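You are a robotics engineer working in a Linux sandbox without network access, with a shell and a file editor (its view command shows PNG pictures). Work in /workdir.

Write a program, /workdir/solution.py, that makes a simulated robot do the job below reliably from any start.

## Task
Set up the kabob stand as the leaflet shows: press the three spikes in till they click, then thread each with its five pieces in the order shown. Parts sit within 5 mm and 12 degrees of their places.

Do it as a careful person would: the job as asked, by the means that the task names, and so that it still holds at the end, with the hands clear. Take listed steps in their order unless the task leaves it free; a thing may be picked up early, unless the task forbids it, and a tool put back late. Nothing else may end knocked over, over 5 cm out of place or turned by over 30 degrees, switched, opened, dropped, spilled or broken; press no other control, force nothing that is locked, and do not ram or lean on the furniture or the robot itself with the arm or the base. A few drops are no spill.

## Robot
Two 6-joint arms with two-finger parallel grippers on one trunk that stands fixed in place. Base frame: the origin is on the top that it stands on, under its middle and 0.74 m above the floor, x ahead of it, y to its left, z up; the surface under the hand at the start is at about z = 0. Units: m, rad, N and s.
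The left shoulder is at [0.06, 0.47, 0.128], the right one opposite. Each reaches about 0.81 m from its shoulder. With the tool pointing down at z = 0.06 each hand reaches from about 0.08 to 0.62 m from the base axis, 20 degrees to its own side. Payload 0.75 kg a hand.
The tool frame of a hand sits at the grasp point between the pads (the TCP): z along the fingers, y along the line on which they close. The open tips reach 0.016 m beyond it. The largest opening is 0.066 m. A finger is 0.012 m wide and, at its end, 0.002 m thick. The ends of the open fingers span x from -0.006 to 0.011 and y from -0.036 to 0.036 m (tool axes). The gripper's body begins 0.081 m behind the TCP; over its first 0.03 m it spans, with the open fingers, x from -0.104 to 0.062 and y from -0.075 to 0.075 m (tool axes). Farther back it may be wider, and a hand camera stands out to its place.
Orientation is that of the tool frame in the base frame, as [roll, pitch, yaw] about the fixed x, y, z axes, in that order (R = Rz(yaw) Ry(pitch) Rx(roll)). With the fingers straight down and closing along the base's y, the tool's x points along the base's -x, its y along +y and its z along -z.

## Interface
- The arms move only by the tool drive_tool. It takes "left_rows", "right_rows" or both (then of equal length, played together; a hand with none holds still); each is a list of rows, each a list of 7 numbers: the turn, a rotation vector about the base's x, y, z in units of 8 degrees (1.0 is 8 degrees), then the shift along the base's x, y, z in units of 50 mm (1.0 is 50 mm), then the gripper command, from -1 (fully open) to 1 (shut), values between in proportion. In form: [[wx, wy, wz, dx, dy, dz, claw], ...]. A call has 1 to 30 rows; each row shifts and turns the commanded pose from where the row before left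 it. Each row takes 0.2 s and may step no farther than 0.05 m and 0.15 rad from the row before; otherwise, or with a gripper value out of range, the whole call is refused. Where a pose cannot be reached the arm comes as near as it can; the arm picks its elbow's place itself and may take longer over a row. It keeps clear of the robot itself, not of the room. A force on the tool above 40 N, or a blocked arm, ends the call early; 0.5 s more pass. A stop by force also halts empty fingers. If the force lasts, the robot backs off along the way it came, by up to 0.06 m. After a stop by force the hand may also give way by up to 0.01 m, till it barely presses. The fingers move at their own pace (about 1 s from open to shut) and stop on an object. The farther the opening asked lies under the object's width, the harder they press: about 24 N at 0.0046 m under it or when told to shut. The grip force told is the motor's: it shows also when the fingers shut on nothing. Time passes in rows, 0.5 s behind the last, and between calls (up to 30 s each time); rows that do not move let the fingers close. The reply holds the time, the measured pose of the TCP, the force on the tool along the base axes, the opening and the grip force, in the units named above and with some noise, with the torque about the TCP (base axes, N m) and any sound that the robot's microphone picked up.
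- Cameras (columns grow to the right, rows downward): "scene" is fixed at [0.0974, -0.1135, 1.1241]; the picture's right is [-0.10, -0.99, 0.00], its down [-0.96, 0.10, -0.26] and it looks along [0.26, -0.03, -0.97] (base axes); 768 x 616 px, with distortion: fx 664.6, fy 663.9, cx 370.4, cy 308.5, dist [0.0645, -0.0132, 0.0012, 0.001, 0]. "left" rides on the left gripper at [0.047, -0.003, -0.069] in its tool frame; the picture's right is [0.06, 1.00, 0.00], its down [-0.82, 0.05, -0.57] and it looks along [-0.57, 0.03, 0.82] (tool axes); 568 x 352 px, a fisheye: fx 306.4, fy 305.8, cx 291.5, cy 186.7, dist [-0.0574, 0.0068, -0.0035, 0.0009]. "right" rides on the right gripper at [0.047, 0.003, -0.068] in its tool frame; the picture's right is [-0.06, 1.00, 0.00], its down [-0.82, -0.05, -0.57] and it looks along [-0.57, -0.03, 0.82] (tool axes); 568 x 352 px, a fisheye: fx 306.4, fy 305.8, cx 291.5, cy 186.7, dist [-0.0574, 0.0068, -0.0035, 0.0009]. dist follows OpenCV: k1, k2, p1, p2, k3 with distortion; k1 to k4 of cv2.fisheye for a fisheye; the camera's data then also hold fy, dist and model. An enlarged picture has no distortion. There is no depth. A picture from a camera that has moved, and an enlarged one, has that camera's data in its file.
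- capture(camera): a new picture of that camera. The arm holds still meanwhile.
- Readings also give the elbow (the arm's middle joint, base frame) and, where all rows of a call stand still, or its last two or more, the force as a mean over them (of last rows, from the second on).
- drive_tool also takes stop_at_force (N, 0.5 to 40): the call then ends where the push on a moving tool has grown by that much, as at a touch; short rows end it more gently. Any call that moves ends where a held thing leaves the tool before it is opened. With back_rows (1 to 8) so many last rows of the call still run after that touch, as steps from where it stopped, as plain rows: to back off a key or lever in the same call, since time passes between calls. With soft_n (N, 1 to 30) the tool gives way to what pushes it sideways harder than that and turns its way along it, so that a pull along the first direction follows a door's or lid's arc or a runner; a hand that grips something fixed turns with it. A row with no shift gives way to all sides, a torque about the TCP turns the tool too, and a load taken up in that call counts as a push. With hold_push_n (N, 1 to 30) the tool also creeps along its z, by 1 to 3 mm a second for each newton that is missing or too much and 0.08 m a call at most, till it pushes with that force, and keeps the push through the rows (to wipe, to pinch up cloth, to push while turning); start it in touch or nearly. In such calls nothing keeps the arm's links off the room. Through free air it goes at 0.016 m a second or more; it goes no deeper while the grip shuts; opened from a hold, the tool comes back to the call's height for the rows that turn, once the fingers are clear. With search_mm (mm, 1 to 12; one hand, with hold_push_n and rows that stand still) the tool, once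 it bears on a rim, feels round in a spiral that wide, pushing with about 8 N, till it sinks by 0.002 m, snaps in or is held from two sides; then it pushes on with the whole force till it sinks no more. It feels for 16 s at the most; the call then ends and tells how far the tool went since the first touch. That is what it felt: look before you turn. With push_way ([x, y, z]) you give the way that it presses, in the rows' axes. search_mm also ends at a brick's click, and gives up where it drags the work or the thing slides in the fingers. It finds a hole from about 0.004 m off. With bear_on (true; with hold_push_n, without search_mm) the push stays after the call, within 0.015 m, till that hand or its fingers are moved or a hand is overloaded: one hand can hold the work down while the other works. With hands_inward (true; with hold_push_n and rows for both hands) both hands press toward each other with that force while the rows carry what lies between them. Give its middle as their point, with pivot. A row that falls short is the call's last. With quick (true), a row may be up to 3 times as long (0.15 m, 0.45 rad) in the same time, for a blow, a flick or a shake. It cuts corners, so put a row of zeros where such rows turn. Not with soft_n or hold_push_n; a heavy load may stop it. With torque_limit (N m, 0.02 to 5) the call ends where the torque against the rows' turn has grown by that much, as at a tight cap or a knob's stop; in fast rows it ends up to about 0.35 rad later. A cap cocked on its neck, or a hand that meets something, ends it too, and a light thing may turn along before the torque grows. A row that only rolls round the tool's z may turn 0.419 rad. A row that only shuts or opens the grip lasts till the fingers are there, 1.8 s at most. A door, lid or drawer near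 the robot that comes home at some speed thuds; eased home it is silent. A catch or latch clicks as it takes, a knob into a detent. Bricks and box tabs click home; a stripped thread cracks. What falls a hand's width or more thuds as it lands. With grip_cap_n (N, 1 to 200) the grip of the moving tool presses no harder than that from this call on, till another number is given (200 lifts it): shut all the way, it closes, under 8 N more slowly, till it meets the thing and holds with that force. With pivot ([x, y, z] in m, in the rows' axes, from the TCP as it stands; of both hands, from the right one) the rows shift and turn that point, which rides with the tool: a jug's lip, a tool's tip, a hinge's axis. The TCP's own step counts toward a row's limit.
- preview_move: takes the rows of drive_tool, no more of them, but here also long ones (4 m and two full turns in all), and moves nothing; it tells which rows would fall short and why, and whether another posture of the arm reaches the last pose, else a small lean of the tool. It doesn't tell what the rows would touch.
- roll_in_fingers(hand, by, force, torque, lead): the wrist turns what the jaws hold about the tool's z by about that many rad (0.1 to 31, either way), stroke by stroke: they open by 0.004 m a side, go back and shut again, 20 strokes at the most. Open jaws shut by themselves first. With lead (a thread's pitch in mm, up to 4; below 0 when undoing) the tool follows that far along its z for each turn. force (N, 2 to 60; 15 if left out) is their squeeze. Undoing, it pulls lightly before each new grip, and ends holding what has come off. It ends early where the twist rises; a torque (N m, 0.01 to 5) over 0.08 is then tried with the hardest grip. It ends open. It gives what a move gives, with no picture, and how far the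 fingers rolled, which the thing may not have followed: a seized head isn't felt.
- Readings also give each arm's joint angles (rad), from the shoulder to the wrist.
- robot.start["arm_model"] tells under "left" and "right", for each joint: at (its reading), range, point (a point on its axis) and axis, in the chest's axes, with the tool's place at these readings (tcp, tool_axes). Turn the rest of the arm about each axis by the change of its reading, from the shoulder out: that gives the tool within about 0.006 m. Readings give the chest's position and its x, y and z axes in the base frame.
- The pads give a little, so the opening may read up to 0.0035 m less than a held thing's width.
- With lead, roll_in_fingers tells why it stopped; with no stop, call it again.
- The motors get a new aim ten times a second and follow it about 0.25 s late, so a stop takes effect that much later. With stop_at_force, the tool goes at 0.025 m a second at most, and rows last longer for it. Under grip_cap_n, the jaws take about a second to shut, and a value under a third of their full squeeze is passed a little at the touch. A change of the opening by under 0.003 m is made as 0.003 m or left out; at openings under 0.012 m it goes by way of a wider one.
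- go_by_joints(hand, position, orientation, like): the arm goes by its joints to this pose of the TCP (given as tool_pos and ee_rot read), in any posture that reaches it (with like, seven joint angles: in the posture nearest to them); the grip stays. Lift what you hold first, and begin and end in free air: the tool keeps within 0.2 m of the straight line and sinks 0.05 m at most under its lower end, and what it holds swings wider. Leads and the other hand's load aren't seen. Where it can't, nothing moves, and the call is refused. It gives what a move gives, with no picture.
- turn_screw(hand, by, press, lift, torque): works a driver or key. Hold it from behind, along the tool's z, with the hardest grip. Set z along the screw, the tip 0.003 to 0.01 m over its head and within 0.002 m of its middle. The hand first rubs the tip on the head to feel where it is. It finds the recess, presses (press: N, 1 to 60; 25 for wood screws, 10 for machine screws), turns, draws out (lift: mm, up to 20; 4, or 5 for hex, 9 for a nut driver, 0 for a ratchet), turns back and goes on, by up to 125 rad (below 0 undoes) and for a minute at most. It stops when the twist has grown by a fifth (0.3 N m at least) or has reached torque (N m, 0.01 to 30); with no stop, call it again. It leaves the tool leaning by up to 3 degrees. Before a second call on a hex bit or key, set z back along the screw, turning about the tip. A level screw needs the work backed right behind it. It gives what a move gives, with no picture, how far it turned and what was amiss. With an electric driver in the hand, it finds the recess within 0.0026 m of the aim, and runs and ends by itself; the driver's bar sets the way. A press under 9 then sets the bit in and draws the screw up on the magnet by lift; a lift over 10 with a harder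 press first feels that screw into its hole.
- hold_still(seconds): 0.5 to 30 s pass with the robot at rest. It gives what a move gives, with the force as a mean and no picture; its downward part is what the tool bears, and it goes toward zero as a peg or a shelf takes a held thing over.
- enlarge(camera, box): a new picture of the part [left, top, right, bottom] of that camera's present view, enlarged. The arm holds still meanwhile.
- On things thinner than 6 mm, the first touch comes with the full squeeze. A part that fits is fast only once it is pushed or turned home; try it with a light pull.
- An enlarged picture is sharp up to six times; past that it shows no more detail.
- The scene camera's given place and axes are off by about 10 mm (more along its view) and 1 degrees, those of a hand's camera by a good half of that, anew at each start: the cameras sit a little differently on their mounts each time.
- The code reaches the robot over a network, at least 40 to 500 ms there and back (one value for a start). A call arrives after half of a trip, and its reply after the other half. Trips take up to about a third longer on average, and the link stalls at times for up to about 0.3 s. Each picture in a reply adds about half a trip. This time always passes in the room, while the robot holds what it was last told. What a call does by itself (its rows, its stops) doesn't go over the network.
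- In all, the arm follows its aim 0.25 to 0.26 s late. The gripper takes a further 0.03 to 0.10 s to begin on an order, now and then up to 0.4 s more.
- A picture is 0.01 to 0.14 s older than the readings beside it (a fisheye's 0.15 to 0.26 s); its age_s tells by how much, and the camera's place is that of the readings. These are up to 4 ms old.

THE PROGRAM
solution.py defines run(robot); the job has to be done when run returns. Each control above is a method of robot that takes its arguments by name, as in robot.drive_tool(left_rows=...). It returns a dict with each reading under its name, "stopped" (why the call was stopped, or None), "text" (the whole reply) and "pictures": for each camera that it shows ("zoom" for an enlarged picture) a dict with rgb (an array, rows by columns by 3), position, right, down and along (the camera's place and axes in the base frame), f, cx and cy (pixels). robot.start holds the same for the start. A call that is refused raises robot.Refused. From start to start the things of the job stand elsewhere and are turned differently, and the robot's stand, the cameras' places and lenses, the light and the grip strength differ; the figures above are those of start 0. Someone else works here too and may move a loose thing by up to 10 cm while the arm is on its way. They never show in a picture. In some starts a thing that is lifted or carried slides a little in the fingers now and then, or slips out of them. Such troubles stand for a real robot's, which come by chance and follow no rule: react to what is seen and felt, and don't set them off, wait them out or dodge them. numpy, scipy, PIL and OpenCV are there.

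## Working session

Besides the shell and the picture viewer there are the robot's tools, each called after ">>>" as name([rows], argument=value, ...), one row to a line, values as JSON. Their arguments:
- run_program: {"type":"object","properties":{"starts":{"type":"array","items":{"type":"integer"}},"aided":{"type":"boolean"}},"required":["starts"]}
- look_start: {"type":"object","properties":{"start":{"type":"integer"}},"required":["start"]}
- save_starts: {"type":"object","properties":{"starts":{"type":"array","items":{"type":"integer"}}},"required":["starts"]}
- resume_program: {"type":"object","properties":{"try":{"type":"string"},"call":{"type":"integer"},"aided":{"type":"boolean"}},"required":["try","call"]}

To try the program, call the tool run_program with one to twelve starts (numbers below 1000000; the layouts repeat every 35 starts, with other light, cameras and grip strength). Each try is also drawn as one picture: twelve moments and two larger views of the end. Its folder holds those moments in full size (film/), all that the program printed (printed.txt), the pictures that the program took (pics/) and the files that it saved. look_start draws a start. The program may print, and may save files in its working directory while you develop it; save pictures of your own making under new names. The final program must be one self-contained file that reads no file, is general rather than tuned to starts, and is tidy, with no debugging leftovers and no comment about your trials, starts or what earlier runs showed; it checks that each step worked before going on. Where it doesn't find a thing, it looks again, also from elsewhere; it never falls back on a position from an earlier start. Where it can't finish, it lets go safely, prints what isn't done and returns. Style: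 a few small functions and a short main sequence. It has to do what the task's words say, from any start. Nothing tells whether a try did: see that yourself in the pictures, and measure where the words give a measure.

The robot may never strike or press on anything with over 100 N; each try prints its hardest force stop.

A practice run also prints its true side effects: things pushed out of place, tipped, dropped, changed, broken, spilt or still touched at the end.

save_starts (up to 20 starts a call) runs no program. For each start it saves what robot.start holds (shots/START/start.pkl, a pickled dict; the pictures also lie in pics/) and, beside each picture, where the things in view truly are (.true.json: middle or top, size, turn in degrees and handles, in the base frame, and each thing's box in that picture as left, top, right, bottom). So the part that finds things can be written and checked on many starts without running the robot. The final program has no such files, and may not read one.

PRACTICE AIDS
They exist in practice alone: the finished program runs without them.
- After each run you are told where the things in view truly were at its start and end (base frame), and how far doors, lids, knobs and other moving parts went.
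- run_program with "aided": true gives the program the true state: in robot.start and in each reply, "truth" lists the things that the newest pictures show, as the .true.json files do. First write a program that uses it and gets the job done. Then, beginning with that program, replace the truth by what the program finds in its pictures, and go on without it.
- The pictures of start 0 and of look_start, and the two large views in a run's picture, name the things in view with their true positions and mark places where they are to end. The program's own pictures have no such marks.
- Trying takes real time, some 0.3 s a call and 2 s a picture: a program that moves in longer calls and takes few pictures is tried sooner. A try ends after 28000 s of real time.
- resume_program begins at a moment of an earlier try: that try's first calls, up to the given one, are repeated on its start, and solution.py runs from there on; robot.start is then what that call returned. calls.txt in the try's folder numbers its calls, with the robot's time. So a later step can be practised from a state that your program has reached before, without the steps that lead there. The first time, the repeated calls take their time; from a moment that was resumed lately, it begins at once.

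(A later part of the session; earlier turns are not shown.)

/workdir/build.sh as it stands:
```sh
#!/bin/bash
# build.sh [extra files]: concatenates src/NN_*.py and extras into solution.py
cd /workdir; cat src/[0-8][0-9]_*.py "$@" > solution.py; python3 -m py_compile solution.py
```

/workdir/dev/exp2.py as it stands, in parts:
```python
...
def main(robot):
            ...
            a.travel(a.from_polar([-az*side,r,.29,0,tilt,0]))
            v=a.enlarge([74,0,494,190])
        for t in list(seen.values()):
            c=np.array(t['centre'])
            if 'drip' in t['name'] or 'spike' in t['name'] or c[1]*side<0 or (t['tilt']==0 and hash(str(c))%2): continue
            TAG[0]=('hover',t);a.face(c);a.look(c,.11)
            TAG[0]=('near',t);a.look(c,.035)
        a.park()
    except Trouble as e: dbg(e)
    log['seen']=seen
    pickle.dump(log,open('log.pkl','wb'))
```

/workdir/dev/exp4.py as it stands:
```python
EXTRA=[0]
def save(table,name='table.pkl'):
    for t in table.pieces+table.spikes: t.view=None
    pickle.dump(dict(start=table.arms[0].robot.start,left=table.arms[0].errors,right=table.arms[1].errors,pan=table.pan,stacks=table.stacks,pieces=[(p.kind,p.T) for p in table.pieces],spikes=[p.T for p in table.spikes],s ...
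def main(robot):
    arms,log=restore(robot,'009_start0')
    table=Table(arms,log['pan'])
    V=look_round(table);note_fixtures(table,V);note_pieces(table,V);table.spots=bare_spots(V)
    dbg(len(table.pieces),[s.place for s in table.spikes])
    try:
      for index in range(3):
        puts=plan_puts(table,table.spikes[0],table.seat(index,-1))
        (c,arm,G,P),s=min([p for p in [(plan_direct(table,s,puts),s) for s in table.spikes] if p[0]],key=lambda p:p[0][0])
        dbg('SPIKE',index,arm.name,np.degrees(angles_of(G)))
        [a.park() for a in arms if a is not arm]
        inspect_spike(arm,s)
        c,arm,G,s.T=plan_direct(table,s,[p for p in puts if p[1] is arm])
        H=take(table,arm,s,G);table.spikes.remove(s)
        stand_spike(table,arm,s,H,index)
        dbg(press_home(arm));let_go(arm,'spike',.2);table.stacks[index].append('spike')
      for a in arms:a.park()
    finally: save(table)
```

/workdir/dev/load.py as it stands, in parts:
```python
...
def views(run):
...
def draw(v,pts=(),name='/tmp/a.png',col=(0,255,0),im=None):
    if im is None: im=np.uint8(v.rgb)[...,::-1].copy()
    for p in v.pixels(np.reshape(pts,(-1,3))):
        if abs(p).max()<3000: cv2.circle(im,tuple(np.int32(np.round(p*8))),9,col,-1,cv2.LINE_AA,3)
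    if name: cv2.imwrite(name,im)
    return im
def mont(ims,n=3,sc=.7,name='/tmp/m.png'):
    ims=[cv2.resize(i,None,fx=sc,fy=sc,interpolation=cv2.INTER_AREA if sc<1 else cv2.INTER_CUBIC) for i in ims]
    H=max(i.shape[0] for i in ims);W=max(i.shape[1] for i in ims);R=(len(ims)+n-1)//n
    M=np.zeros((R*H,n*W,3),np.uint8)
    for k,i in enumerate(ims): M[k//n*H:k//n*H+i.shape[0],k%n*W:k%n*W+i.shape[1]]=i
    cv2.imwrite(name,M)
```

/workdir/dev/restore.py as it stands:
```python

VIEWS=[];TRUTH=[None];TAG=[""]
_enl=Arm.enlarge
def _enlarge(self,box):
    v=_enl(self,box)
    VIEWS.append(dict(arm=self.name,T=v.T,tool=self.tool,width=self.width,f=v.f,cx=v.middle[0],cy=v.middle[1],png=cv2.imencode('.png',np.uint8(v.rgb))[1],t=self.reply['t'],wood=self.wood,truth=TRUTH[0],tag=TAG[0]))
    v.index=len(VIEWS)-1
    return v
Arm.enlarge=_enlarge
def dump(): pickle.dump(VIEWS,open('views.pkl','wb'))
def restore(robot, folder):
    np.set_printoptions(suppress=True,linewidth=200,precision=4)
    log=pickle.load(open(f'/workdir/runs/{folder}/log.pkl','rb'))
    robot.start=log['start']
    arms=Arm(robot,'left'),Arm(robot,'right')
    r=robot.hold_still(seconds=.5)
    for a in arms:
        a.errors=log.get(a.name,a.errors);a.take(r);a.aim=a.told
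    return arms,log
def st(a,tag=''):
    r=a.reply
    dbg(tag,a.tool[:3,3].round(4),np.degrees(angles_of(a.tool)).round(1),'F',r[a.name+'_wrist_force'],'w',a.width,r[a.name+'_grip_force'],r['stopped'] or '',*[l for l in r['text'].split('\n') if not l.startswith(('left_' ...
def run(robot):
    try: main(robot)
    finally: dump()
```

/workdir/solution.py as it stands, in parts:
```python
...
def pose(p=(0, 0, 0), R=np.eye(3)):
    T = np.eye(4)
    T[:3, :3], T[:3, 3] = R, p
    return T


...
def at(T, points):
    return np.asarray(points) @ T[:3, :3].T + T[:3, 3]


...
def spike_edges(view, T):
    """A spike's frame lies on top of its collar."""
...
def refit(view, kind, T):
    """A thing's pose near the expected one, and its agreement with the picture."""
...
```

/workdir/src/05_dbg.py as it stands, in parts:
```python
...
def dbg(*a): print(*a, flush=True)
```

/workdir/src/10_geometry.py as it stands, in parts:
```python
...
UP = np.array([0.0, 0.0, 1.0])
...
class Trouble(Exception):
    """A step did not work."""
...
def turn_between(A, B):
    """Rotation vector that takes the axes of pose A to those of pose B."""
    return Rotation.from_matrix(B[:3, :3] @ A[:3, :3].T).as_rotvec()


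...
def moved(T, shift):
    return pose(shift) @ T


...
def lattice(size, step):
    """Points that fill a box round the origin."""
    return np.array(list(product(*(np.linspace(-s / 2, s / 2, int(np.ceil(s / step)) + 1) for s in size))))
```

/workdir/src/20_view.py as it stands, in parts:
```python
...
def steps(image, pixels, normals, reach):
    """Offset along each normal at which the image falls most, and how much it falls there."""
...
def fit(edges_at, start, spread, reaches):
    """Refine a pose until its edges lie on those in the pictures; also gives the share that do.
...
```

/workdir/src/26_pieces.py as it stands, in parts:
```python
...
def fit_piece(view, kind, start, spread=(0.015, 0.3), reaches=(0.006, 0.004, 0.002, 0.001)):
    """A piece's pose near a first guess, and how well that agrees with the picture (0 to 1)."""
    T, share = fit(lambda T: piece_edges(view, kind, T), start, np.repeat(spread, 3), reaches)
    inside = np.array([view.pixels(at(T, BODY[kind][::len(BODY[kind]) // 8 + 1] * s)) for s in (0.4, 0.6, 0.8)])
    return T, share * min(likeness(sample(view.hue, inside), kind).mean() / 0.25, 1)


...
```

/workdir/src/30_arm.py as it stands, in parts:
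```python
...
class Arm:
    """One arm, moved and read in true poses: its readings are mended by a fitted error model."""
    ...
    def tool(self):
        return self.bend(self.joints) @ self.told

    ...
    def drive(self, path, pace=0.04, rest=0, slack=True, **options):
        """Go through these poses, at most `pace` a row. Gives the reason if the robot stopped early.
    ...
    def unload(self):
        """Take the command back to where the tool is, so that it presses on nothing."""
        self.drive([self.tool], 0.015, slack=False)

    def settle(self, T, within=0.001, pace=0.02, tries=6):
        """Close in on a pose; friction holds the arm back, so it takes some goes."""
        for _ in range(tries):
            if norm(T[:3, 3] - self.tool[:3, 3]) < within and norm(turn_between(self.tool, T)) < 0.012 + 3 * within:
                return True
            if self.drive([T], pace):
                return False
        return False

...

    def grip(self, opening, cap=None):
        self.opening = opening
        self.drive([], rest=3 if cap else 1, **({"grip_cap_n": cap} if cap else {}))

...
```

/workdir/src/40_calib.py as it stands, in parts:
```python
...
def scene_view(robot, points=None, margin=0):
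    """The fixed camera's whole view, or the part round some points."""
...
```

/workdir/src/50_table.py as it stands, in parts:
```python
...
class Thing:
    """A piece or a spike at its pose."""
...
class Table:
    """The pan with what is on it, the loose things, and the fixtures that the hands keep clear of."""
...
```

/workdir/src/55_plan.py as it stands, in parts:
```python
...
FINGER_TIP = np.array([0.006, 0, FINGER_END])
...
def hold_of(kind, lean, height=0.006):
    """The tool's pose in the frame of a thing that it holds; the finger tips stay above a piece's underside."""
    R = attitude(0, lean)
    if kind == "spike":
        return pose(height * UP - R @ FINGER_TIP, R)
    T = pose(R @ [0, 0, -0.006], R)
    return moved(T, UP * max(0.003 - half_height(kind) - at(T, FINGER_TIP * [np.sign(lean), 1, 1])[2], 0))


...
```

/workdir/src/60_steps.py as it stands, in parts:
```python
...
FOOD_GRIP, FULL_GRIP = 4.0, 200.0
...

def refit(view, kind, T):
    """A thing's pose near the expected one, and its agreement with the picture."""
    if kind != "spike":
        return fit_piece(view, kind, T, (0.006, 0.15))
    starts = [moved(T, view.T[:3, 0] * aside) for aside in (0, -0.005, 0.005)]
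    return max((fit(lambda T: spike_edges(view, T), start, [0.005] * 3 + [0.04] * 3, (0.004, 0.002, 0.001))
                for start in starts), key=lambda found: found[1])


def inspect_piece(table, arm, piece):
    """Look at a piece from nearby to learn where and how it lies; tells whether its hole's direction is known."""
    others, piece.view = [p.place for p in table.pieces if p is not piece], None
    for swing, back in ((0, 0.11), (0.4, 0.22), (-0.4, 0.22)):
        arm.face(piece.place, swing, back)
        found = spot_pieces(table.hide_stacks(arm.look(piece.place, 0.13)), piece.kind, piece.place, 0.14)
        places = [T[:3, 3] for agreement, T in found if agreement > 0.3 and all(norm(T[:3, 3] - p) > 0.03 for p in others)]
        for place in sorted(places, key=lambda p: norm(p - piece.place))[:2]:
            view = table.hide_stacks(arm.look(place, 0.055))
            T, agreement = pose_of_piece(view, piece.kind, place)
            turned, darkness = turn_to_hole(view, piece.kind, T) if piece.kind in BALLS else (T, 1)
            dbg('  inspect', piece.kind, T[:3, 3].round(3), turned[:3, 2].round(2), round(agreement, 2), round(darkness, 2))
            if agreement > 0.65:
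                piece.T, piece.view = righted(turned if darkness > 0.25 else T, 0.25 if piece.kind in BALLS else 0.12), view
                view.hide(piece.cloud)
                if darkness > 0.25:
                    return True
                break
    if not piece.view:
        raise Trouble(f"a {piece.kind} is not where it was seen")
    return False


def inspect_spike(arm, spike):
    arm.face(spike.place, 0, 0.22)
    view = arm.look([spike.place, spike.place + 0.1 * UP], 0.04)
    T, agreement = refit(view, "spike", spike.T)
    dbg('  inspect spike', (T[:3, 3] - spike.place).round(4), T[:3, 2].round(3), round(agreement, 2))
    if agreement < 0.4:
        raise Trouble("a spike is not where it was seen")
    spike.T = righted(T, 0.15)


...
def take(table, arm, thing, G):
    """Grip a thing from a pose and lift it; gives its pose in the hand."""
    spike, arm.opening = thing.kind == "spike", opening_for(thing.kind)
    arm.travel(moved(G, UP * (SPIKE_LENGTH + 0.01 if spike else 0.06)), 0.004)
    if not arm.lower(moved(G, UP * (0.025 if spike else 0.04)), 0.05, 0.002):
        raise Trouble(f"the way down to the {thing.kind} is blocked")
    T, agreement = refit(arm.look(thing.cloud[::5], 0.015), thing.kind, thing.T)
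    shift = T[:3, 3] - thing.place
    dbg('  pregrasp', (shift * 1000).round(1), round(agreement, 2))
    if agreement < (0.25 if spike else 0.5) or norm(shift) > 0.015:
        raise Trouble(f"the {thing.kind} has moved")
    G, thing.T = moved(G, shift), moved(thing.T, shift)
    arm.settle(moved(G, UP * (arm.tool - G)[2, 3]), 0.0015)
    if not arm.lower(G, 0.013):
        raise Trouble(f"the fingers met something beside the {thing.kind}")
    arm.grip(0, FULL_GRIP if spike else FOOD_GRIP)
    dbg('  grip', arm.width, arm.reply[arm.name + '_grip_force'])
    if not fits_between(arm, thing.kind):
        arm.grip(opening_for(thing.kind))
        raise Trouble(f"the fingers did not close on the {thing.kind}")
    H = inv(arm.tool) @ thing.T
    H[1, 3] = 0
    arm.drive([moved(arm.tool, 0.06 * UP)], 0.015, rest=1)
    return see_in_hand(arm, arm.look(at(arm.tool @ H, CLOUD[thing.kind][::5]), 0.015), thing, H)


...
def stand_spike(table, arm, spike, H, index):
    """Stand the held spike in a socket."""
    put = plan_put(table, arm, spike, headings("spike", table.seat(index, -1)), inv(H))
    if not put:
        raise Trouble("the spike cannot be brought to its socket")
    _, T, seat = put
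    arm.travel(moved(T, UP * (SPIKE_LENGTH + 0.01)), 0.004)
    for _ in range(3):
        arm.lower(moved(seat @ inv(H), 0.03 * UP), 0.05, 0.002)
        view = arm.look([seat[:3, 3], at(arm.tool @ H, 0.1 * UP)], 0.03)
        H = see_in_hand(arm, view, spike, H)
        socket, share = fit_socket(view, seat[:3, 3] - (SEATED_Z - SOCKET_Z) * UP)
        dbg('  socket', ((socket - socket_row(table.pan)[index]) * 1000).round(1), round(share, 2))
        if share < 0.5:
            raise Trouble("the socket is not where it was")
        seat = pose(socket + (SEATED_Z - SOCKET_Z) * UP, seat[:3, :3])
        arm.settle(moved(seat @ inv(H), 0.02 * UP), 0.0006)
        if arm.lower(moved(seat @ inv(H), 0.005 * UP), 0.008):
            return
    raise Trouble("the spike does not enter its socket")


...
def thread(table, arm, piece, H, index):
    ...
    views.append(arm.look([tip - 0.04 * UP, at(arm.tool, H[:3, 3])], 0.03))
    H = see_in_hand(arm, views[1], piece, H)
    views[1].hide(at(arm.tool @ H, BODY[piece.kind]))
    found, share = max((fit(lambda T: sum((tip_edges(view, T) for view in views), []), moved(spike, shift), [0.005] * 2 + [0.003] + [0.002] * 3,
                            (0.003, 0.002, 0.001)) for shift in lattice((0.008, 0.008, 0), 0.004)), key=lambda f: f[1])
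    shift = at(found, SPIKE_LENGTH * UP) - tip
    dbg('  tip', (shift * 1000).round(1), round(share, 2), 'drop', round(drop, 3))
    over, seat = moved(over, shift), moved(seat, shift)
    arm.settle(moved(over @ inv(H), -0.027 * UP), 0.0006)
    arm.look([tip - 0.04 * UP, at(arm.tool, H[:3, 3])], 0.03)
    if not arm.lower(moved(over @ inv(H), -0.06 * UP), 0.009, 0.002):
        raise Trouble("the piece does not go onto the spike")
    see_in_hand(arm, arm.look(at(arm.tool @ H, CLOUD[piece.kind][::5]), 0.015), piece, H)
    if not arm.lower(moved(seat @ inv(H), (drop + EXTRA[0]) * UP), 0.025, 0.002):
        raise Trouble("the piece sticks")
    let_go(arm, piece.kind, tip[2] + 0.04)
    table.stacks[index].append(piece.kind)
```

>>> resume_program(try="018_start0", call=126)

```text
start 0: the program ran to its end; ended at 200 s after 2 calls; force stops 0; side effects: none; picture: runs/019_start0/film.png
truly, at the start (base frame, m): iron drip pan middle [0.347, -0.149, 0.013], turned -97.0 degrees; zucchini wheel middle [0.488, -0.413, 0.014], turned -97.0 degrees; beef meatball middle [0.32, 0.169, 0.028], turned -10.0 degrees; red onion wheel middle [0.525, -0.223, 0.009], turned 171.0 degrees; paneer cube middle [0.345, 0.253, 0.025], turned 145.0 degrees; yellow tomato middle [0.159, -0.189, 0.015], turned 128.0 degrees; red onion wheel middle [0.39, -0.485, 0.013], turned -88.0 degrees; paneer cube middle [0.4, 0.292, 0.013], turned 75.0 degrees; yellow tomato middle [0.583, -0.567, 0.015], turned 136.0 degrees; zucchini wheel middle [0.506, -0.328, 0.01], turned -60.0 degrees; beef meatball middle [0.42, 0.145, 0.028], turned -88.0 degrees; zucchini wheel middle [0.175, -0.271, 0.01], turned 61.0 degrees; beef meatball middle [0.48, 0.013,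 0.018], turned -67.0 degrees; red onion wheel middle [0.14, -0.35, 0.009], turned -71.0 degrees; paneer cube middle [0.354, 0.043, 0.025], turned 138.0 degrees; yellow tomato middle [0.489, -0.532, 0.019], turned 109.0 degrees
truly, at the end (base frame, m): iron drip pan middle [0.347, -0.149, 0.013], turned -97.0 degrees; zucchini wheel middle [0.488, -0.413, 0.014], turned -97.0 degrees; beef meatball middle [0.32, 0.169, 0.028], turned -10.0 degrees; red onion wheel middle [0.525, -0.223, 0.009], turned 171.0 degrees; paneer cube middle [0.345, 0.253, 0.025], turned 145.0 degrees; yellow tomato middle [0.159, -0.189, 0.015], turned 128.0 degrees; red onion wheel middle [0.39, -0.485, 0.013], turned -88.0 degrees; paneer cube middle [0.4, 0.292, 0.013], turned 75.0 degrees; yellow tomato middle [0.583, -0.567, 0.015], turned 136.0 degrees; zucchini wheel middle [0.506, -0.328, 0.01], turned -60.0 degrees; beef meatball middle [0.42, 0.145, 0.028], turned -88.0 degrees; zucchini wheel middle [0.175, -0.271, 0.01], turned 61.0 degrees; beef meatball middle [0.48, 0.013, 0.018], turned -67.0 degrees; red onion wheel middle [0.14, -0.35, 0.009], turned -71.0 degrees; paneer cube middle [0.354, 0.043, 0.025], turned 138.0 degrees; yellow tomato middle [0.489, -0.532, 0.019], turned 109.0 degrees
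t: 199.0
left_tool_pos: [0.2441, 0.4545, 0.2836]
left_ee_rot: [3.086, -0.026, 3.119]
left_wrist_force: [1.0, 0.0, -1.3]
left_wrist_torque: [0.01, 0.0, -0.01]
left_width: 0.0659
left_grip_force: 0.0
left_joint angles: [0.141, -0.534, 0.0, 1.881, -0.054, 1.826, 0.103]
left_elbow: [-0.0412, 0.4838, 0.4171]
right_tool_pos: [0.4935, 0.0601, 0.1578]
right_ee_rot: [-3.125, 0.95, -2.243]
right_wrist_force: [0.5, 1.5, 1.4]
right_wrist_torque: [-0.1, 0.03, 0.0]
right_width: 0.0237
right_grip_force: 0.1
right_joint angles: [0.887, 0.646, 0.0, 1.119, -0.016, 0.428, 0.007]
right_elbow: [0.204, -0.2929, 0.3319]
right joints allow a turn about the tool's z of: [2.967, -2.967]
chest position: [0.0001, -0.0001, 0.1282]
chest axes: [[1.0, 0.0, 0.0], [0.0, 1.0, 0.0], [0.0, 0.0, 1.0]]
 [0.4941 0.0571 0.1562] [50.  53.7 -0.1] F [1.3, 0.9, 1.8] w 0.0237 0.0 
every row is in reach
[[-3.05433, 3.05433], [-1.81514, 1.22173], [0.0, 0.0], [0.03491, 3.10669], [-3.05433, 3.05433], [-1.8326, 2.19911], [-3.05433, 3.05433]]
```

```bash
cd /workdir && cat > dev/exp5.py <<'E'
EXTRA=[0]
def main(robot):
    (L,R),log=restore(robot,'018_start0');R.opening=.024
    for k in range(6):
        R.drive([moved(R.tool,-.012*UP)],.015);st(R);dbg('   ',R.reply['right_joint angles'],R.reply['right_wrist_torque'])
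        if R.force[2]>12:break
    v=scene_view(robot,R.tool[:3,3],.2);cv2.imwrite('z.png',np.uint8(v.rgb)[...,::-1])
E
./build.sh dev/restore.py dev/exp5.py; head -c 1500 runs/018_start0/calls.txt | tail -3; ls runs/018_start0/pics | tail -3
```

```text
76 115.8 s enlarge
77 117.8 s drive_tool
78 117.9 s enlar142_zoom.png
146_zoom.json
146_zoom.png
```

>>> resume_program(try="018_start0", call=126)

```text
start 0: the program ran to its end; ended at 205 s after 8 calls; force stops 0; side effects: none; picture: runs/020_start0/film.png
truly, at the start (base frame, m): iron drip pan middle [0.347, -0.149, 0.013], turned -97.0 degrees; zucchini wheel middle [0.488, -0.413, 0.014], turned -97.0 degrees; beef meatball middle [0.32, 0.169, 0.028], turned -10.0 degrees; red onion wheel middle [0.525, -0.223, 0.009], turned 171.0 degrees; paneer cube middle [0.345, 0.253, 0.025], turned 145.0 degrees; yellow tomato middle [0.159, -0.189, 0.015], turned 128.0 degrees; red onion wheel middle [0.39, -0.485, 0.013], turned -88.0 degrees; paneer cube middle [0.4, 0.292, 0.013], turned 75.0 degrees; yellow tomato middle [0.583, -0.567, 0.015], turned 136.0 degrees; zucchini wheel middle [0.506, -0.328, 0.01], turned -60.0 degrees; beef meatball middle [0.42, 0.145, 0.028], turned -88.0 degrees; zucchini wheel middle [0.175, -0.271, 0.01], turned 61.0 degrees; beef meatball middle [0.48, 0.013, 0.018], turned -67.0 degrees; red onion wheel middle [0.14, -0.35, 0.009], turned -71.0 degrees; paneer cube middle [0.354, 0.043, 0.025], turned 138.0 degrees; yellow tomato middle [0.489, -0.532, 0.019], turned 109.0 degrees
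truly, at the end (base frame, m): iron drip pan middle [0.347, -0.149, 0.013], turned -97.0 degrees; zucchini wheel middle [0.488, -0.413, 0.014], turned -97.0 degrees; beef meatball middle [0.32, 0.169, 0.028], turned -10.0 degrees; red onion wheel middle [0.525, -0.223, 0.009], turned 171.0 degrees; paneer cube middle [0.345, 0.253, 0.025], turned 145.0 degrees; yellow tomato middle [0.159, -0.189, 0.015], turned 128.0 degrees; red onion wheel middle [0.39, -0.485, 0.013], turned -88.0 degrees; paneer cube middle [0.4, 0.292, 0.013], turned 75.0 degrees; yellow tomato middle [0.583, -0.567, 0.015], turned 136.0 degrees; zucchini wheel middle [0.506, -0.328, 0.01], turned -60.0 degrees; beef meatball middle [0.42, 0.145, 0.028], turned -88.0 degrees; zucchini wheel middle [0.175, -0.271, 0.01], turned 61.0 degrees; beef meatball middle [0.48, 0.013, 0.018], turned -67.0 degrees; red onion wheel middle [0.14, -0.35, 0.009], turned -71.0 degrees; paneer cube middle [0.354, 0.043, 0.025], turned 138.0 degrees; yellow tomato middle [0.489, -0.532, 0.019], turned 109.0 degrees
 [0.4938 0.0573 0.1457] [50.  53.8 -0. ] F [0.9, 1.1, 2.6] w 0.0237 0.0 
    [0.887, 0.654, 0.0, 1.145, -0.012, 0.391, 0.005] [-0.06, 0.04, -0.01]
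 [0.494  0.0574 0.1345] [50.  53.8 -0. ] F [-0.2, 0.2, 1.8] w 0.0237 0.0 
    [0.887, 0.665, 0.0, 1.162, -0.014, 0.361, 0.005] [-0.08, 0.02, 0.01]
 [0.4943 0.0577 0.1224] [50.  53.8  0. ] F [0.4, 1.4, 1.2] w 0.0237 0.1 
    [0.887, 0.679, 0.0, 1.178, -0.014, 0.332, 0.007] [-0.07, 0.03, -0.02]
 [0.4934 0.0568 0.1102] [50.1 53.8  0. ] F [0.0, 0.5, 2.3] w 0.0237 0.1 
    [0.887, 0.689, 0.0, 1.203, -0.014, 0.298, 0.005] [-0.06, 0.01, 0.0]
 [0.4929 0.0568 0.1004] [50.2 53.8  0. ] F [-0.1, 0.4, 1.8] w 0.0237 0.0 
    [0.887, 0.7, 0.0, 1.218, -0.01, 0.271, 0.002] [-0.08, 0.0, 0.05]
 [0.4931 0.0563 0.0874] [50.2 53.8  0. ] F [0.9, 1.0, 2.3] w 0.0237 0.1 
    [0.887, 0.716, 0.0, 1.234, -0.01, 0.241, 0.0] [-0.1, 0.05, -0.01]
```

```bash
cd /workdir && cat >> dev/restore.py <<'E'
_take=Arm.take
LOG=open('drives.txt','w')
def _take2(self,reply):
    _take(self,reply)
    if hasattr(self,'aim'):
        print(round(reply['t'],1),self.name[0],(self.told[:3,3]*1000).round(1),'lead',((self.aim-self.told)[:3,3]*1000).round(1),np.degrees(turn_between(self.told,self.aim)).round(1),self.force,self.width,reply[self.name+'_joint angles'],reply['stopped'] or '',*[l for l in reply['text'].split('\n') if not l.startswith(('left','right','t:','chest'))],file=LOG,flush=True)
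Arm.take=_take2
E
python3 - <<'E'
p='/workdir/dev/exp4.py';s=open(p).read()
s=s.replace("    finally: save(table)","    except Trouble as e: dbg(e)\n    finally: save(table)")
open(p,'w').write(s)
E
./build.sh dev/restore.py dev/exp4.py
```

```text
(no output)
```

>>> resume_program(try="009_start0", call=83)

```text
start 0: the program ran to its end; ended at 202 s after 46 calls; force stops 0; side effects: none; picture: runs/021_start0/film.png
truly, at the start (base frame, m): iron drip pan middle [0.347, -0.149, 0.013], turned -97.0 degrees; zucchini wheel middle [0.488, -0.413, 0.014], turned -97.0 degrees; beef meatball middle [0.32, 0.169, 0.028], turned -10.0 degrees; red onion wheel middle [0.525, -0.223, 0.009], turned 171.0 degrees; paneer cube middle [0.345, 0.253, 0.025], turned 145.0 degrees; yellow tomato middle [0.159, -0.189, 0.015], turned 128.0 degrees; red onion wheel middle [0.39, -0.485, 0.013], turned -88.0 degrees; paneer cube middle [0.4, 0.292, 0.013], turned 75.0 degrees; yellow tomato middle [0.583, -0.567, 0.015], turned 136.0 degrees; zucchini wheel middle [0.506, -0.328, 0.01], turned -60.0 degrees; beef meatball middle [0.42, 0.145, 0.028], turned -88.0 degrees; zucchini wheel middle [0.175, -0.271, 0.01], turned 61.0 degrees; beef meatball middle [0.48, 0.013, 0.018], turned -67.0 degrees; red onion wheel middle [0.14, -0.35, 0.009], turned -71.0 degrees; paneer cube middle [0.354, 0.043, 0.025], turned 138.0 degrees; yellow tomato middle [0.489, -0.532, 0.019], turned 109.0 degrees
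truly, at the end (base frame, m): iron drip pan middle [0.347, -0.149, 0.013], turned -97.0 degrees; zucchini wheel middle [0.488, -0.413, 0.014], turned -97.0 degrees; beef meatball middle [0.32, 0.169, 0.028], turned -10.0 degrees; red onion wheel middle [0.525, -0.223, 0.009], turned 171.0 degrees; paneer cube middle [0.345, 0.253, 0.025], turned 145.0 degrees; yellow tomato middle [0.159, -0.189, 0.015], turned 128.0 degrees; red onion wheel middle [0.39, -0.485, 0.013], turned -88.0 degrees; paneer cube middle [0.4, 0.292, 0.013], turned 75.0 degrees; yellow tomato middle [0.583, -0.567, 0.015], turned 136.0 degrees; zucchini wheel middle [0.506, -0.328, 0.01], turned -60.0 degrees; beef meatball middle [0.42, 0.145, 0.028], turned -88.0 degrees; zucchini wheel middle [0.175, -0.271, 0.01], turned 61.0 degrees; beef meatball middle [0.48, 0.013, 0.018], turned -67.0 degrees; red onion wheel middle [0.14, -0.35, 0.009], turned -71.0 degrees; paneer cube middle [0.354, 0.043, 0.025], turned 138.0 degrees; yellow tomato middle [0.489, -0.532, 0.019], turned 109.0 degrees
15 [array([0.5   , 0.0643, 0.036 ]), array([0.504 , 0.1383, 0.036 ]), array([0.504 , 0.2083, 0.036 ])]
SPIKE 0 right [40.     51.5662  0.    ]
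  inspect spike [ 0.0002 -0.0002 -0.0012] [0.001 0.01  1.   ] 0.51
    lower right [-0.6  0.5  5.3] [4.8 7.5 0.4]
    lower right [-2.5 -1.1 23.1] [0.4 0.6 1.2]
the way down to the spike is blocked
```

```bash
cd /workdir && tail -16 runs/021_start0/drives.txt | cut -c1-190; grep -n -i -E "lead|reach" runs/021_start0/drives.txt | awk '{print $1,$2,$3,$4,$5,$6,$7,$8,$9,$10}' | sed -n '2,20p'
```

```text
161.7 r [243.5 -91.4 288.8] lead [1.2 0.8 4.7] [ 0.4 -0.3 -0.3] [-2.1 -3.2 -2.4] 0.0659 [1.108, -0.021, 0.0, 1.438, 0.023, 1.363, -0.026] 
164.7 r [ 418.7 -247.2  291.7] lead [-0.7  2.   3.2] [-0.  -0.3 -0.1] [0.7 0.2 0.7] 0.0659 [0.546, -0.014, 0.0, 1.419, 0.021, 1.374, -0.026] 
166.4 r [ 278.6 -283.4  291.3] lead [-3.7  0.2  2.1] [-0.  -0.3 -0.1] [3.1 2.3 2.4] 0.0659 [0.703, -0.295, 0.0, 1.674, 0.003, 1.648, -0.024] 
169.8 r [ 341.3 -466.8  288.1] lead [-4.   1.5  3.7] [-0.1 -0.2 -0.2] [ 3.  -0.2  0.8] 0.0659 [0.0, -0.309, 0.0, 1.696, 0.017, 1.651, -0.028] 
171.7 r [ 479.4 -470.8  288.7] lead [0.3 5.1 4.8] [ 0.  -0.9 -0.2] [-2.9  0.1 -2.6] 0.0659 [-0.012, -0.016, 0.0, 1.428, 0.023, 1.379, -0.04] 
174.1 r [ 260.7 -440.5  284.3] lead [-6.9  2.2  0.6] [-0.1  0.2 -0.3] [2.1 0.  2.1] 0.0659 [0.147, -0.515, 0.0, 1.866, 0.0, 1.759, 0.117] 
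191.8 r [ 310.1 -156.7  245.9] lead [ 0.6  0.8 -0.6] [-0.  -0.1  0.1] [0.4 0.3 1.3] 0.0659 [0.892, -0.309, 0.0, 2.019, 0.014, 0.668, -0.017] 
194.6 r [495.4  60.7 236. ] lead [-1.4  2.2  9.7] [ 0.6 -0.3  0.1] [-4.5 -6.  -2.7] 0.0237 [0.934, 0.679, 0.0, 0.775, -0.243, 0.813, 0.297] 
195.4 r [493.3  61.7 241. ] lead [-2.7  3.1 14. ] [ 0.9 -0.8  0. ] [-5.  -5.5 -2.3] 0.0237 [0.935, 0.679, 0.0, 0.754, -0.229, 0.833, 0.288] 
196.4 r [493.6  65.6 212.3] lead [-4.3  0.2 16.4] [ 1.2 -0.8  0.2] [3.5 4.9 1.7] 0.0237 [0.942, 0.682, 0.0, 0.848, -0.269, 0.737, 0.332] 
197.3 r [490.9  64.2 203. ] lead [-3.2 -1.4 28.1] [ 1.9 -1.4 -0.2] [5.  7.7 0.9] 0.0237 [0.942, 0.672, 0.0, 0.892, -0.265, 0.712, 0.335] 
198.1 r [491.2  62.3 209.2] lead [-2.4 -1.2 33.6] [ 2.1 -1.6 -0.5] [ 0.6  1.7 -2.5] 0.0237 [0.941, 0.661, 0.0, 0.895, -0.265, 0.712, 0.332] 
198.8 r [492.8  61.3 214.9] lead [-3.2  0.  33.4] [ 2.3 -1.6 -0.2] [ 0.9  1.  -1.4] 0.0237 [0.939, 0.66, 0.0, 0.881, -0.274, 0.724, 0.342] 
200.0 r [491.3  62.9 187. ] lead [-2.6 -0.3 28.1] [ 1.9 -1.2 -0. ] [4.8 7.5 0.4] 0.0237 [0.942, 0.658, 0.0, 0.981, -0.314, 0.62, 0.394] 
201.4 r [489.4  61.2 154.7] lead [-0.   0.9  5.1] [ 0.5 -0.2 -0.3] [0.4 0.6 1.2] 0.0237 [0.942, 0.656, 0.0, 1.103, -0.382, 0.485, 0.471] 
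202.2 r [489.8  60.3 150.7] lead [-0.5  0.9  4. ] [ 0.2  0.  -0. ] [0.1 0.5 1.7] 0.0237 [0.941, 0.658, 0.0, 1.114, -0.387, 0.475, 0.475] 
2:130.3 r [ 246.5 -441.9 277.2] lead [ 36.6 230.7
3:131.9 l [251.5 459.2 292.4] lead [ 0.3 -0.5 0.9]
4:136.3 l [156.2 283.4 294.6] lead [-3.3 -2.3 1.8] [
5:138.0 l [134.2 207.9 295.7] lead [0.1 0.1 1.5] [-0.4
6:140.2 l [252.4 108.1 290. ] lead [ 3.2 -2.5
7:143.1 l [421.8 257.5 292.9] lead [1.7 0.2 2.5] [-0.1
8:145.1 l [275.4 298.5 289.6] lead [-2.7 0.5 4. ]
9:148.4 l [336.2 479.5 294.3] lead [-0.3 1.8 2.8] [
10:150.1 l [469.5 479.5 292.9] lead [ 2. -0.5 2.7]
11:152.5 l [245.8 454.6 283.4] lead [-1.6 -2.4 0.4] [
12:153.9 r [ 263. -447.6 288.3] lead [-0.7 0.6 1.3]
13:158.2 r [ 164.5 -272.5 288.1] lead [-2. 2. 2.]
14:160.0 r [ 136.5 -194.8 287. ] lead [-4.1 0.9
15:161.7 r [243.5 -91.4 288.8] lead [1.2 0.8 4.7] [
16:164.7 r [ 418.7 -247.2 291.7] lead [-0.7 2. 3.2]
17:166.4 r [ 278.6 -283.4 291.3] lead [-3.7 0.2 2.1]
18:169.8 r [ 341.3 -466.8 288.1] lead [-4. 1.5 3.7]
19:171.7 r [ 479.4 -470.8 288.7] lead [0.3 5.1 4.8]
20:174.1 r [ 260.7 -440.5 284.3] lead [-6.9 2.2 0.6]
```

```bash
cd /workdir && python3 - <<'E'
p='/workdir/src/30_arm.py';s=open(p).read()
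a=s.index('    def settle');b=s.index('    def grip(self')
s=s[:a]+'''    def settle(self, T, within=0.001, tries=6):
        """Close in on a pose, sideways above all; friction holds the arm back, so it takes some goes."""
        for _ in range(tries):
            miss = norm((T - self.tool)[:3, 3] * [1, 1, min(0.15 + 100 * within, 1)])
            if miss < within and norm(turn_between(self.tool, T)) < 0.012 + 3 * within or self.drive([T], 0.02):
                return

    def lower(self, T, step):
        """Come straight down to a pose in corrected steps. False where something holds the hand up."""
        for _ in range(30):
            left = self.tool[2, 3] - T[2, 3]
            if left < 0.001 + 0.06 * step:
                return True
            if self.drive([moved(T, UP * max(left - step, 0))], 0.015) or self.aim[2, 3] < self.told[2, 3] - 0.008:
                break
        self.unload()
        return False

'''+s[b:]
open(p,'w').write(s)
p='/workdir/src/60_steps.py';s=open(p).read()
s=s.replace('0.04)), 0.05, 0.002)','0.04)), 0.05)').replace('0.03 * UP), 0.05, 0.002)','0.03 * UP), 0.05)').replace('0.009, 0.002)','0.009)').replace('0.025, 0.002)','0.025)')
s=s.replace('''    arm.settle(moved(over @ inv(H), -0.027 * UP), 0.0006)
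''','''    arm.settle(over @ inv(H), 0.0008)
    arm.lower(moved(over @ inv(H), -0.027 * UP), 0.014);st(arm, '  over');dbg('   err', ((arm.tool @ H - over)[:3, 3] * 1000).round(1))
''')
s=s.replace("    arm.grip(0, FULL_GRIP","    dbg('  at', ((arm.tool - G)[:3, 3] * 1000).round(1), np.degrees(turn_between(G, arm.tool)).round(1))\n    arm.grip(0, FULL_GRIP")
open(p,'w').write(s)
s=open('/workdir/dev/exp4.py').read()
a=s.index('def save');b=s.index('def main')
open('/workdir/dev/restore.py','a').write(s[a:b]+'''def restore_table(robot,folder):
    arms,log=restore(robot,folder);table=Table(arms,log['pan'])
    table.stacks,table.spots,table.fixtures=log['stacks'],log['spots'],log['fixtures']
    table.pieces=[Thing(*p) for p in log['pieces']];table.spikes=[Thing('spike',T) for T in log['spikes']]
    return table
''')
s=s[:a]+s[b:]
a=s.index("    arms,log=");b=s.index('    try:')
s=s[:a]+"    table=restore_table(robot,'021_start0');arms=table.arms\n"+s[b:]
open('/workdir/dev/exp4.py','w').write(s)
E
./build.sh dev/restore.py dev/exp4.py; grep -n -E " 17[2-9]\.| 19[01]\." runs/021_start0/calls.txt
```

```text
118:118 174.1 s drive_tool
119:119 191.8 s drive_tool
120:120 191.9 s enlarge
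```

>>> resume_program(try="021_start0", call=118)

```text
start 0: the program ran to its end; ended at 196 s after 18 calls; force stops 0; side effects: none; picture: runs/022_start0/film.png
truly, at the start (base frame, m): iron drip pan middle [0.347, -0.149, 0.013], turned -97.0 degrees; zucchini wheel middle [0.488, -0.413, 0.014], turned -97.0 degrees; beef meatball middle [0.32, 0.169, 0.028], turned -10.0 degrees; red onion wheel middle [0.525, -0.223, 0.009], turned 171.0 degrees; paneer cube middle [0.345, 0.253, 0.025], turned 145.0 degrees; yellow tomato middle [0.159, -0.189, 0.015], turned 128.0 degrees; red onion wheel middle [0.39, -0.485, 0.013], turned -88.0 degrees; paneer cube middle [0.4, 0.292, 0.013], turned 75.0 degrees; yellow tomato middle [0.583, -0.567, 0.015], turned 136.0 degrees; zucchini wheel middle [0.506, -0.328, 0.01], turned -60.0 degrees; beef meatball middle [0.42, 0.145, 0.028], turned -88.0 degrees; zucchini wheel middle [0.175, -0.271, 0.01], turned 61.0 degrees; beef meatball middle [0.48, 0.013, 0.018], turned -67.0 degrees; red onion wheel middle [0.14, -0.35, 0.009], turned -71.0 degrees; paneer cube middle [0.354, 0.043, 0.025], turned 138.0 degrees; yellow tomato middle [0.489, -0.532, 0.019], turned 109.0 degrees
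truly, at the end (base frame, m): iron drip pan middle [0.347, -0.149, 0.013], turned -97.0 degrees; zucchini wheel middle [0.488, -0.413, 0.014], turned -97.0 degrees; beef meatball middle [0.32, 0.169, 0.028], turned -10.0 degrees; red onion wheel middle [0.525, -0.223, 0.009], turned 171.0 degrees; paneer cube middle [0.345, 0.253, 0.025], turned 145.0 degrees; yellow tomato middle [0.159, -0.189, 0.015], turned 128.0 degrees; red onion wheel middle [0.39, -0.485, 0.013], turned -88.0 degrees; paneer cube middle [0.4, 0.292, 0.013], turned 75.0 degrees; yellow tomato middle [0.583, -0.567, 0.015], turned 136.0 degrees; zucchini wheel middle [0.506, -0.328, 0.01], turned -60.0 degrees; beef meatball middle [0.421, 0.145, 0.028], turned -88.0 degrees; zucchini wheel middle [0.175, -0.271, 0.01], turned 61.0 degrees; beef meatball middle [0.48, 0.014, 0.018], turned -67.0 degrees; red onion wheel middle [0.14, -0.35, 0.009], turned -71.0 degrees; paneer cube middle [0.355, 0.043, 0.025], turned 139.0 degrees; yellow tomato middle [0.489, -0.532, 0.019], turned 109.0 degrees
SPIKE 0 right [39.993  51.5662  0.    ]
  inspect spike [ 0.0001  0.     -0.0011] [0.001 0.008 1.   ] 0.46
  pregrasp [1.3 1.1 0.5] 0.28
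  at [ 0.1 -0.5 -0.2] [-0.1  0.3  0.2]
  grip 0.0 19.1
the fingers did not close on the spike
```

```bash
cd /workdir && tail -6 runs/022_start0/drives.txt | cut -c1-150; cat > dev/sp1.py <<'E'
import sys;sys.path.insert(0,'dev')
from load import *
from solution import *
V=views('022_start0');ims=[]
T=pose([.5,.0643,.035])
for v in V:
    T,a=refit(v,'spike',T);print(T[:3,3],a,v.rgb.shape)
    ims.append(draw(v,np.concatenate([at(T,e[3]) for e in spike_edges(v,T)])))
mont(ims,2,1)
E
python3 dev/sp1.py
```

```text
190.0 r [492.9  62.4  75.6] lead [8.7 0.5 7.7] [ 0.5 -0.8 -0. ] [-4.2 -4.5  0.9] 0.0237 [0.939, 0.768, 0.0, 1.152, -0.489, 0.377, 0.597] 
190.8 r [495.5  62.5  67.2] lead [6.2 1.3 3.1] [ 0.1 -0.1  0.3] [0.6 1.4 1.2] 0.0237 [0.937, 0.782, 0.0, 1.168, -0.581, 0.337, 0.689] 
191.6 r [493.4  63.2  57.6] lead [5.7 1.4 1.2] [ 0.1 -0.2  0.3] [-0.9 -0.6  0.7] 0.0237 [0.937, 0.794, 0.0, 1.169, -0.552, 0.33, 0.66] 
192.4 r [493.   62.8  55.6] lead [5.6 1.8 1.4] [ 0.3 -0.5  0.1] [-1.6 -2.1  2.4] 0.0237 [0.937, 0.796, 0.0, 1.171, -0.55, 0.33, 0.66] 
194.0 r [490.7  65.7  55.5] lead [ 7.9 -1.1  1.5] [-0.2 -0.2 -0.2] [-0.16  0.34  3.21] 0.0 [0.942, 0.798, 0.0, 1.173, -0.572, 0.319, 0.684] 
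195.6 r [490.7  66.   56. ] lead [ 7.9 -1.4  1. ] [-0.2 -0.  -0. ] [0.33 0.36 0.85] 0.0241 [0.944, 0.798, 0.0, 1.173, -0.583, 0.319, 0.695] 
[0.50031546 0.06405826 0.03385208] 0.45906377 (568, 568, 3)
[0.50363146 0.05917995 0.031435  ] 0.2657963 (568, 568, 3)
```

View /tmp/m.png

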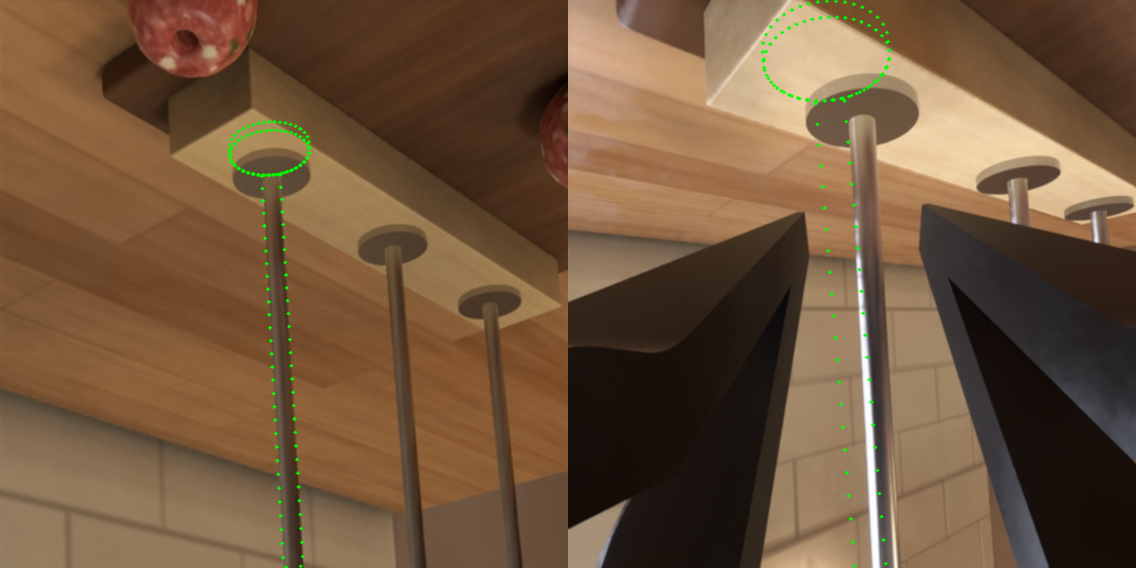

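```bash
cd /workdir && python3 - <<'E'
p='/workdir/src/60_steps.py';s=open(p).read()
a=s.index('def refit');b=s.index('def inspect_piece')
s=s[:a]+'''def refit(view, kind, T, search=0.005):
    """A thing's pose near the expected one, and its agreement with the picture."""
    if kind != "spike":
        return fit_piece(view, kind, T, (0.006, 0.15))
    starts = [moved(T, view.T[:3, :3] @ shift) for shift in lattice((2 * search, 2 * search, 0), 0.005)]
    return max((fit(lambda T: spike_edges(view, T), start, [0.005] * 3 + [0.04] * 3, (0.003, 0.002, 0.001))
                for start in starts), key=lambda found: found[1])


'''+s[b:]
s=s.replace('refit(view, "spike", spike.T)','refit(view, "spike", spike.T, 0.02)')
open(p,'w').write(s)
E
./build.sh dev/restore.py dev/exp4.py; sed -i "s/refit(v,'spike',T)/refit(v,'spike',T,.02 if not ims else .005)/; s/mont(ims,2,1)/mont(ims,2,.7)/" dev/sp1.py; time python3 dev/sp1.py
```

```text
[0.50190968 0.06623371 0.0412098 ] 0.80630577 (568, 568, 3)
[0.5062189  0.07065576 0.0390357 ] 0.74588925 (568, 568, 3)
real	0m1.620s
user	0m1.743s
sys	0m0.068s
```

View /tmp/m.png

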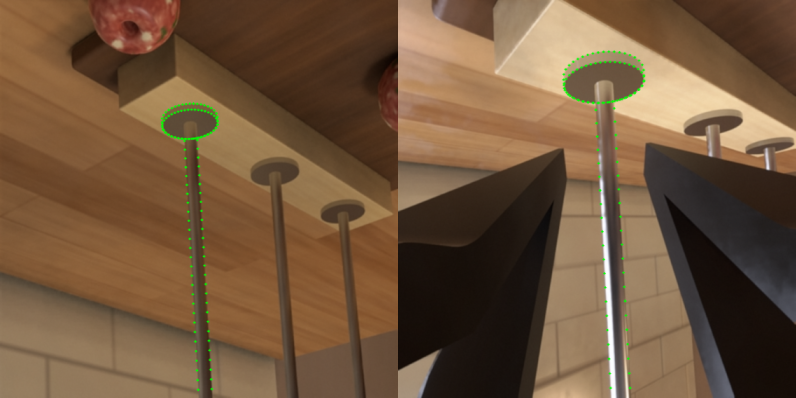

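```bash
cd /workdir && python3 - <<'E'
p='/workdir/src/60_steps.py';s=open(p).read()
s=s.replace('if agreement < 0.4:\n        raise Trouble("a spike','if agreement < 0.55:\n        raise Trouble("a spike').replace('agreement < (0.25 if spike else 0.5)','agreement < 0.5')
open(p,'w').write(s)
p='/workdir/src/55_plan.py';s=open(p).read()
s=s.replace('pose(height * UP - R @ FINGER_TIP, R)','pose([0.003, 0, height] - R @ FINGER_TIP, R)')
open(p,'w').write(s)
E
./build.sh dev/restore.py dev/exp4.py
```

```text
(no output)
```

>>> resume_program(try="021_start0", call=118)

```text
start 0: the program ran to its end; ended at 351 s after 145 calls; force stops 0; side effects: none; picture: runs/023_start0/film.png
truly, at the start (base frame, m): iron drip pan middle [0.347, -0.149, 0.013], turned -97.0 degrees; zucchini wheel middle [0.488, -0.413, 0.014], turned -97.0 degrees; beef meatball middle [0.32, 0.169, 0.028], turned -10.0 degrees; red onion wheel middle [0.525, -0.223, 0.009], turned 171.0 degrees; paneer cube middle [0.345, 0.253, 0.025], turned 145.0 degrees; yellow tomato middle [0.159, -0.189, 0.015], turned 128.0 degrees; red onion wheel middle [0.39, -0.485, 0.013], turned -88.0 degrees; paneer cube middle [0.4, 0.292, 0.013], turned 75.0 degrees; yellow tomato middle [0.583, -0.567, 0.015], turned 136.0 degrees; zucchini wheel middle [0.506, -0.328, 0.01], turned -60.0 degrees; beef meatball middle [0.42, 0.145, 0.028], turned -88.0 degrees; zucchini wheel middle [0.175, -0.271, 0.01], turned 61.0 degrees; beef meatball middle [0.48, 0.013, 0.018], turned -67.0 degrees; red onion wheel middle [0.14, -0.35, 0.009], turned -71.0 degrees; paneer cube middle [0.354, 0.043, 0.025], turned 138.0 degrees; yellow tomato middle [0.489, -0.532, 0.019], turned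 109.0 degrees
truly, at the end (base frame, m): iron drip pan middle [0.347, -0.149, 0.013], turned -97.0 degrees; zucchini wheel middle [0.488, -0.413, 0.014], turned -97.0 degrees; beef meatball middle [0.316, 0.169, 0.028], turned -10.0 degrees; red onion wheel middle [0.525, -0.223, 0.009], turned 171.0 degrees; paneer cube middle [0.341, 0.253, 0.025], turned 144.0 degrees; yellow tomato middle [0.159, -0.189, 0.015], turned 128.0 degrees; red onion wheel middle [0.39, -0.485, 0.013], turned -88.0 degrees; paneer cube middle [0.4, 0.292, 0.013], turned 75.0 degrees; yellow tomato middle [0.583, -0.567, 0.015], turned 136.0 degrees; zucchini wheel middle [0.506, -0.328, 0.01], turned -60.0 degrees; beef meatball middle [0.416, 0.145, 0.028], turned -88.0 degrees; zucchini wheel middle [0.175, -0.271, 0.01], turned 61.0 degrees; beef meatball middle [0.479, 0.01, 0.016], turned -68.0 degrees; red onion wheel middle [0.14, -0.35, 0.009], turned -71.0 degrees; paneer cube middle [0.35, 0.043, 0.025], turned 138.0 degrees; yellow tomato middle [0.489, -0.532, 0.019], turned 109.0 degrees
SPIKE 0 right [49.993  51.5662  0.    ]
  inspect spike [0.0018 0.0022 0.0064] [0.011 0.022 1.   ] 0.81
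  pregrasp [ 4.1  5.3 -3.4] 0.76
  at [-0.6  1.3  0.2] [0.2 0.  0.2]
  grip 0.0044 24.0
  in hand [-1.2 -1.5 -0. ] [ 0.  -0.3 -0.1] 0.43 0.0048
  in hand [ 0.6 -0.1 -0.9] [-0.1  0.2  0.2] 0.47 0.0048
  socket [-1.9  0.9  1.9] 0.9
    press [ 0.3332 -0.2363  0.0508] [63.4 51.2 -0.3] F [0.3, 2.9, 6.7] w 0.0048 23.9 
    press [ 0.334  -0.2357  0.0497] [63.3 51.7 -0.3] F [-3.3, -1.9, 14.1] w 0.0048 24.2 
    press [ 0.3349 -0.2349  0.0491] [63.5 52.3 -0.5] F [-8.4, -4.2, 20.6] w 0.0048 23.5 
    press [ 0.3345 -0.2347  0.0473] [62.8 51.9 -0.1] F [-9.3, -5.3, 25.0] w 0.0048 23.6  heard: snap
True
SPIKE 1 left [-20.      51.5662  -0.    ]
  inspect spike [ 0.0014 -0.002   0.0007] [0.004 0.005 1.   ] 0.71
  pregrasp [ 2.3  0.3 -2. ] 0.7
  at [0.3 0.4 1.5] [-0.   0.4  0. ]
  grip 0.0048 24.5
  in hand [-0.6  0.6 -0.5] [ 0.2 -0.4 -0.3] 0.46 0.0048
  in hand [0.  0.7 0.2] [-0.1 -0.2  0.2] 0.41 0.0048
  socket [ 1.2  1.1 -2.1] 1.0
    press [ 0.3462 -0.1478  0.0514] [-57.5  50.2   0.1] F [-1.7, 4.6, 5.9] w 0.0048 24.3 
    press [ 0.3463 -0.1489  0.051 ] [-57.7  50.5   0.3] F [-2.9, 6.6, 9.8] w 0.0048 24.5 
    press [ 0.3466 -0.1495  0.0509] [-57.6  50.9   0.1] F [-3.0, 5.9, 12.0] w 0.0048 24.2 
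    press [ 0.3468 -0.1497  0.0509] [-58.   50.9   0.4] F [-5.3, 11.8, 13.0] w 0.0048 24.3 
    press [ 0.3475 -0.1506  0.0504] [-57.7  50.9   0.3] F [-7.4, 13.3, 15.2] w 0.0048 24.2 
    press [ 0.3475 -0.15    0.049 ] [-56.9  50.2  -0.4] F [-7.4, 15.7, 16.6] w 0.0048 23.8  heard: snap
True
SPIKE 2 left [-30.      45.8366   0.    ]
  inspect spike [ 0.0009 -0.0011 -0.0009] [0.003 0.007 1.   ] 0.82
  pregrasp [ 2.2  1.3 -1.2] 0.74
  at [-0.2  0.8  0.4] [-0.3  0.3  0.3]
  grip 0.0048 24.2
  in hand [-1.3  0.4 -0.7] [ 0.2  0.1 -0.1] 0.44 0.0048
  in hand [-0.   0.6 -0.3] [-0.1 -0.3  0.1] 0.38 0.0048
  socket [ 1.1  0.5 -1.3] 0.94
    press [ 0.3562 -0.0703  0.0494] [-47.6  45.1   0.2] F [0.4, -1.0, 2.6] w 0.0048 23.8 
    press [ 0.3564 -0.0708  0.0494] [-47.6  45.5   0.1] F [-2.0, 2.9, 7.7] w 0.0048 24.2 
    press [ 0.3566 -0.0709  0.0492] [-47.5  45.6  -0.1] F [-3.7, 7.1, 12.5] w 0.0048 23.7 
    press [ 0.357  -0.0713  0.049 ] [-47.6  45.6  -0. ] F [-6.3, 13.4, 16.5] w 0.0048 23.6 
    press [ 0.3573 -0.0711  0.0473] [-47.1  45.2  -0.1] F [-9.3, 16.5, 17.7] w 0.0048 23.9  heard: snap
True
```

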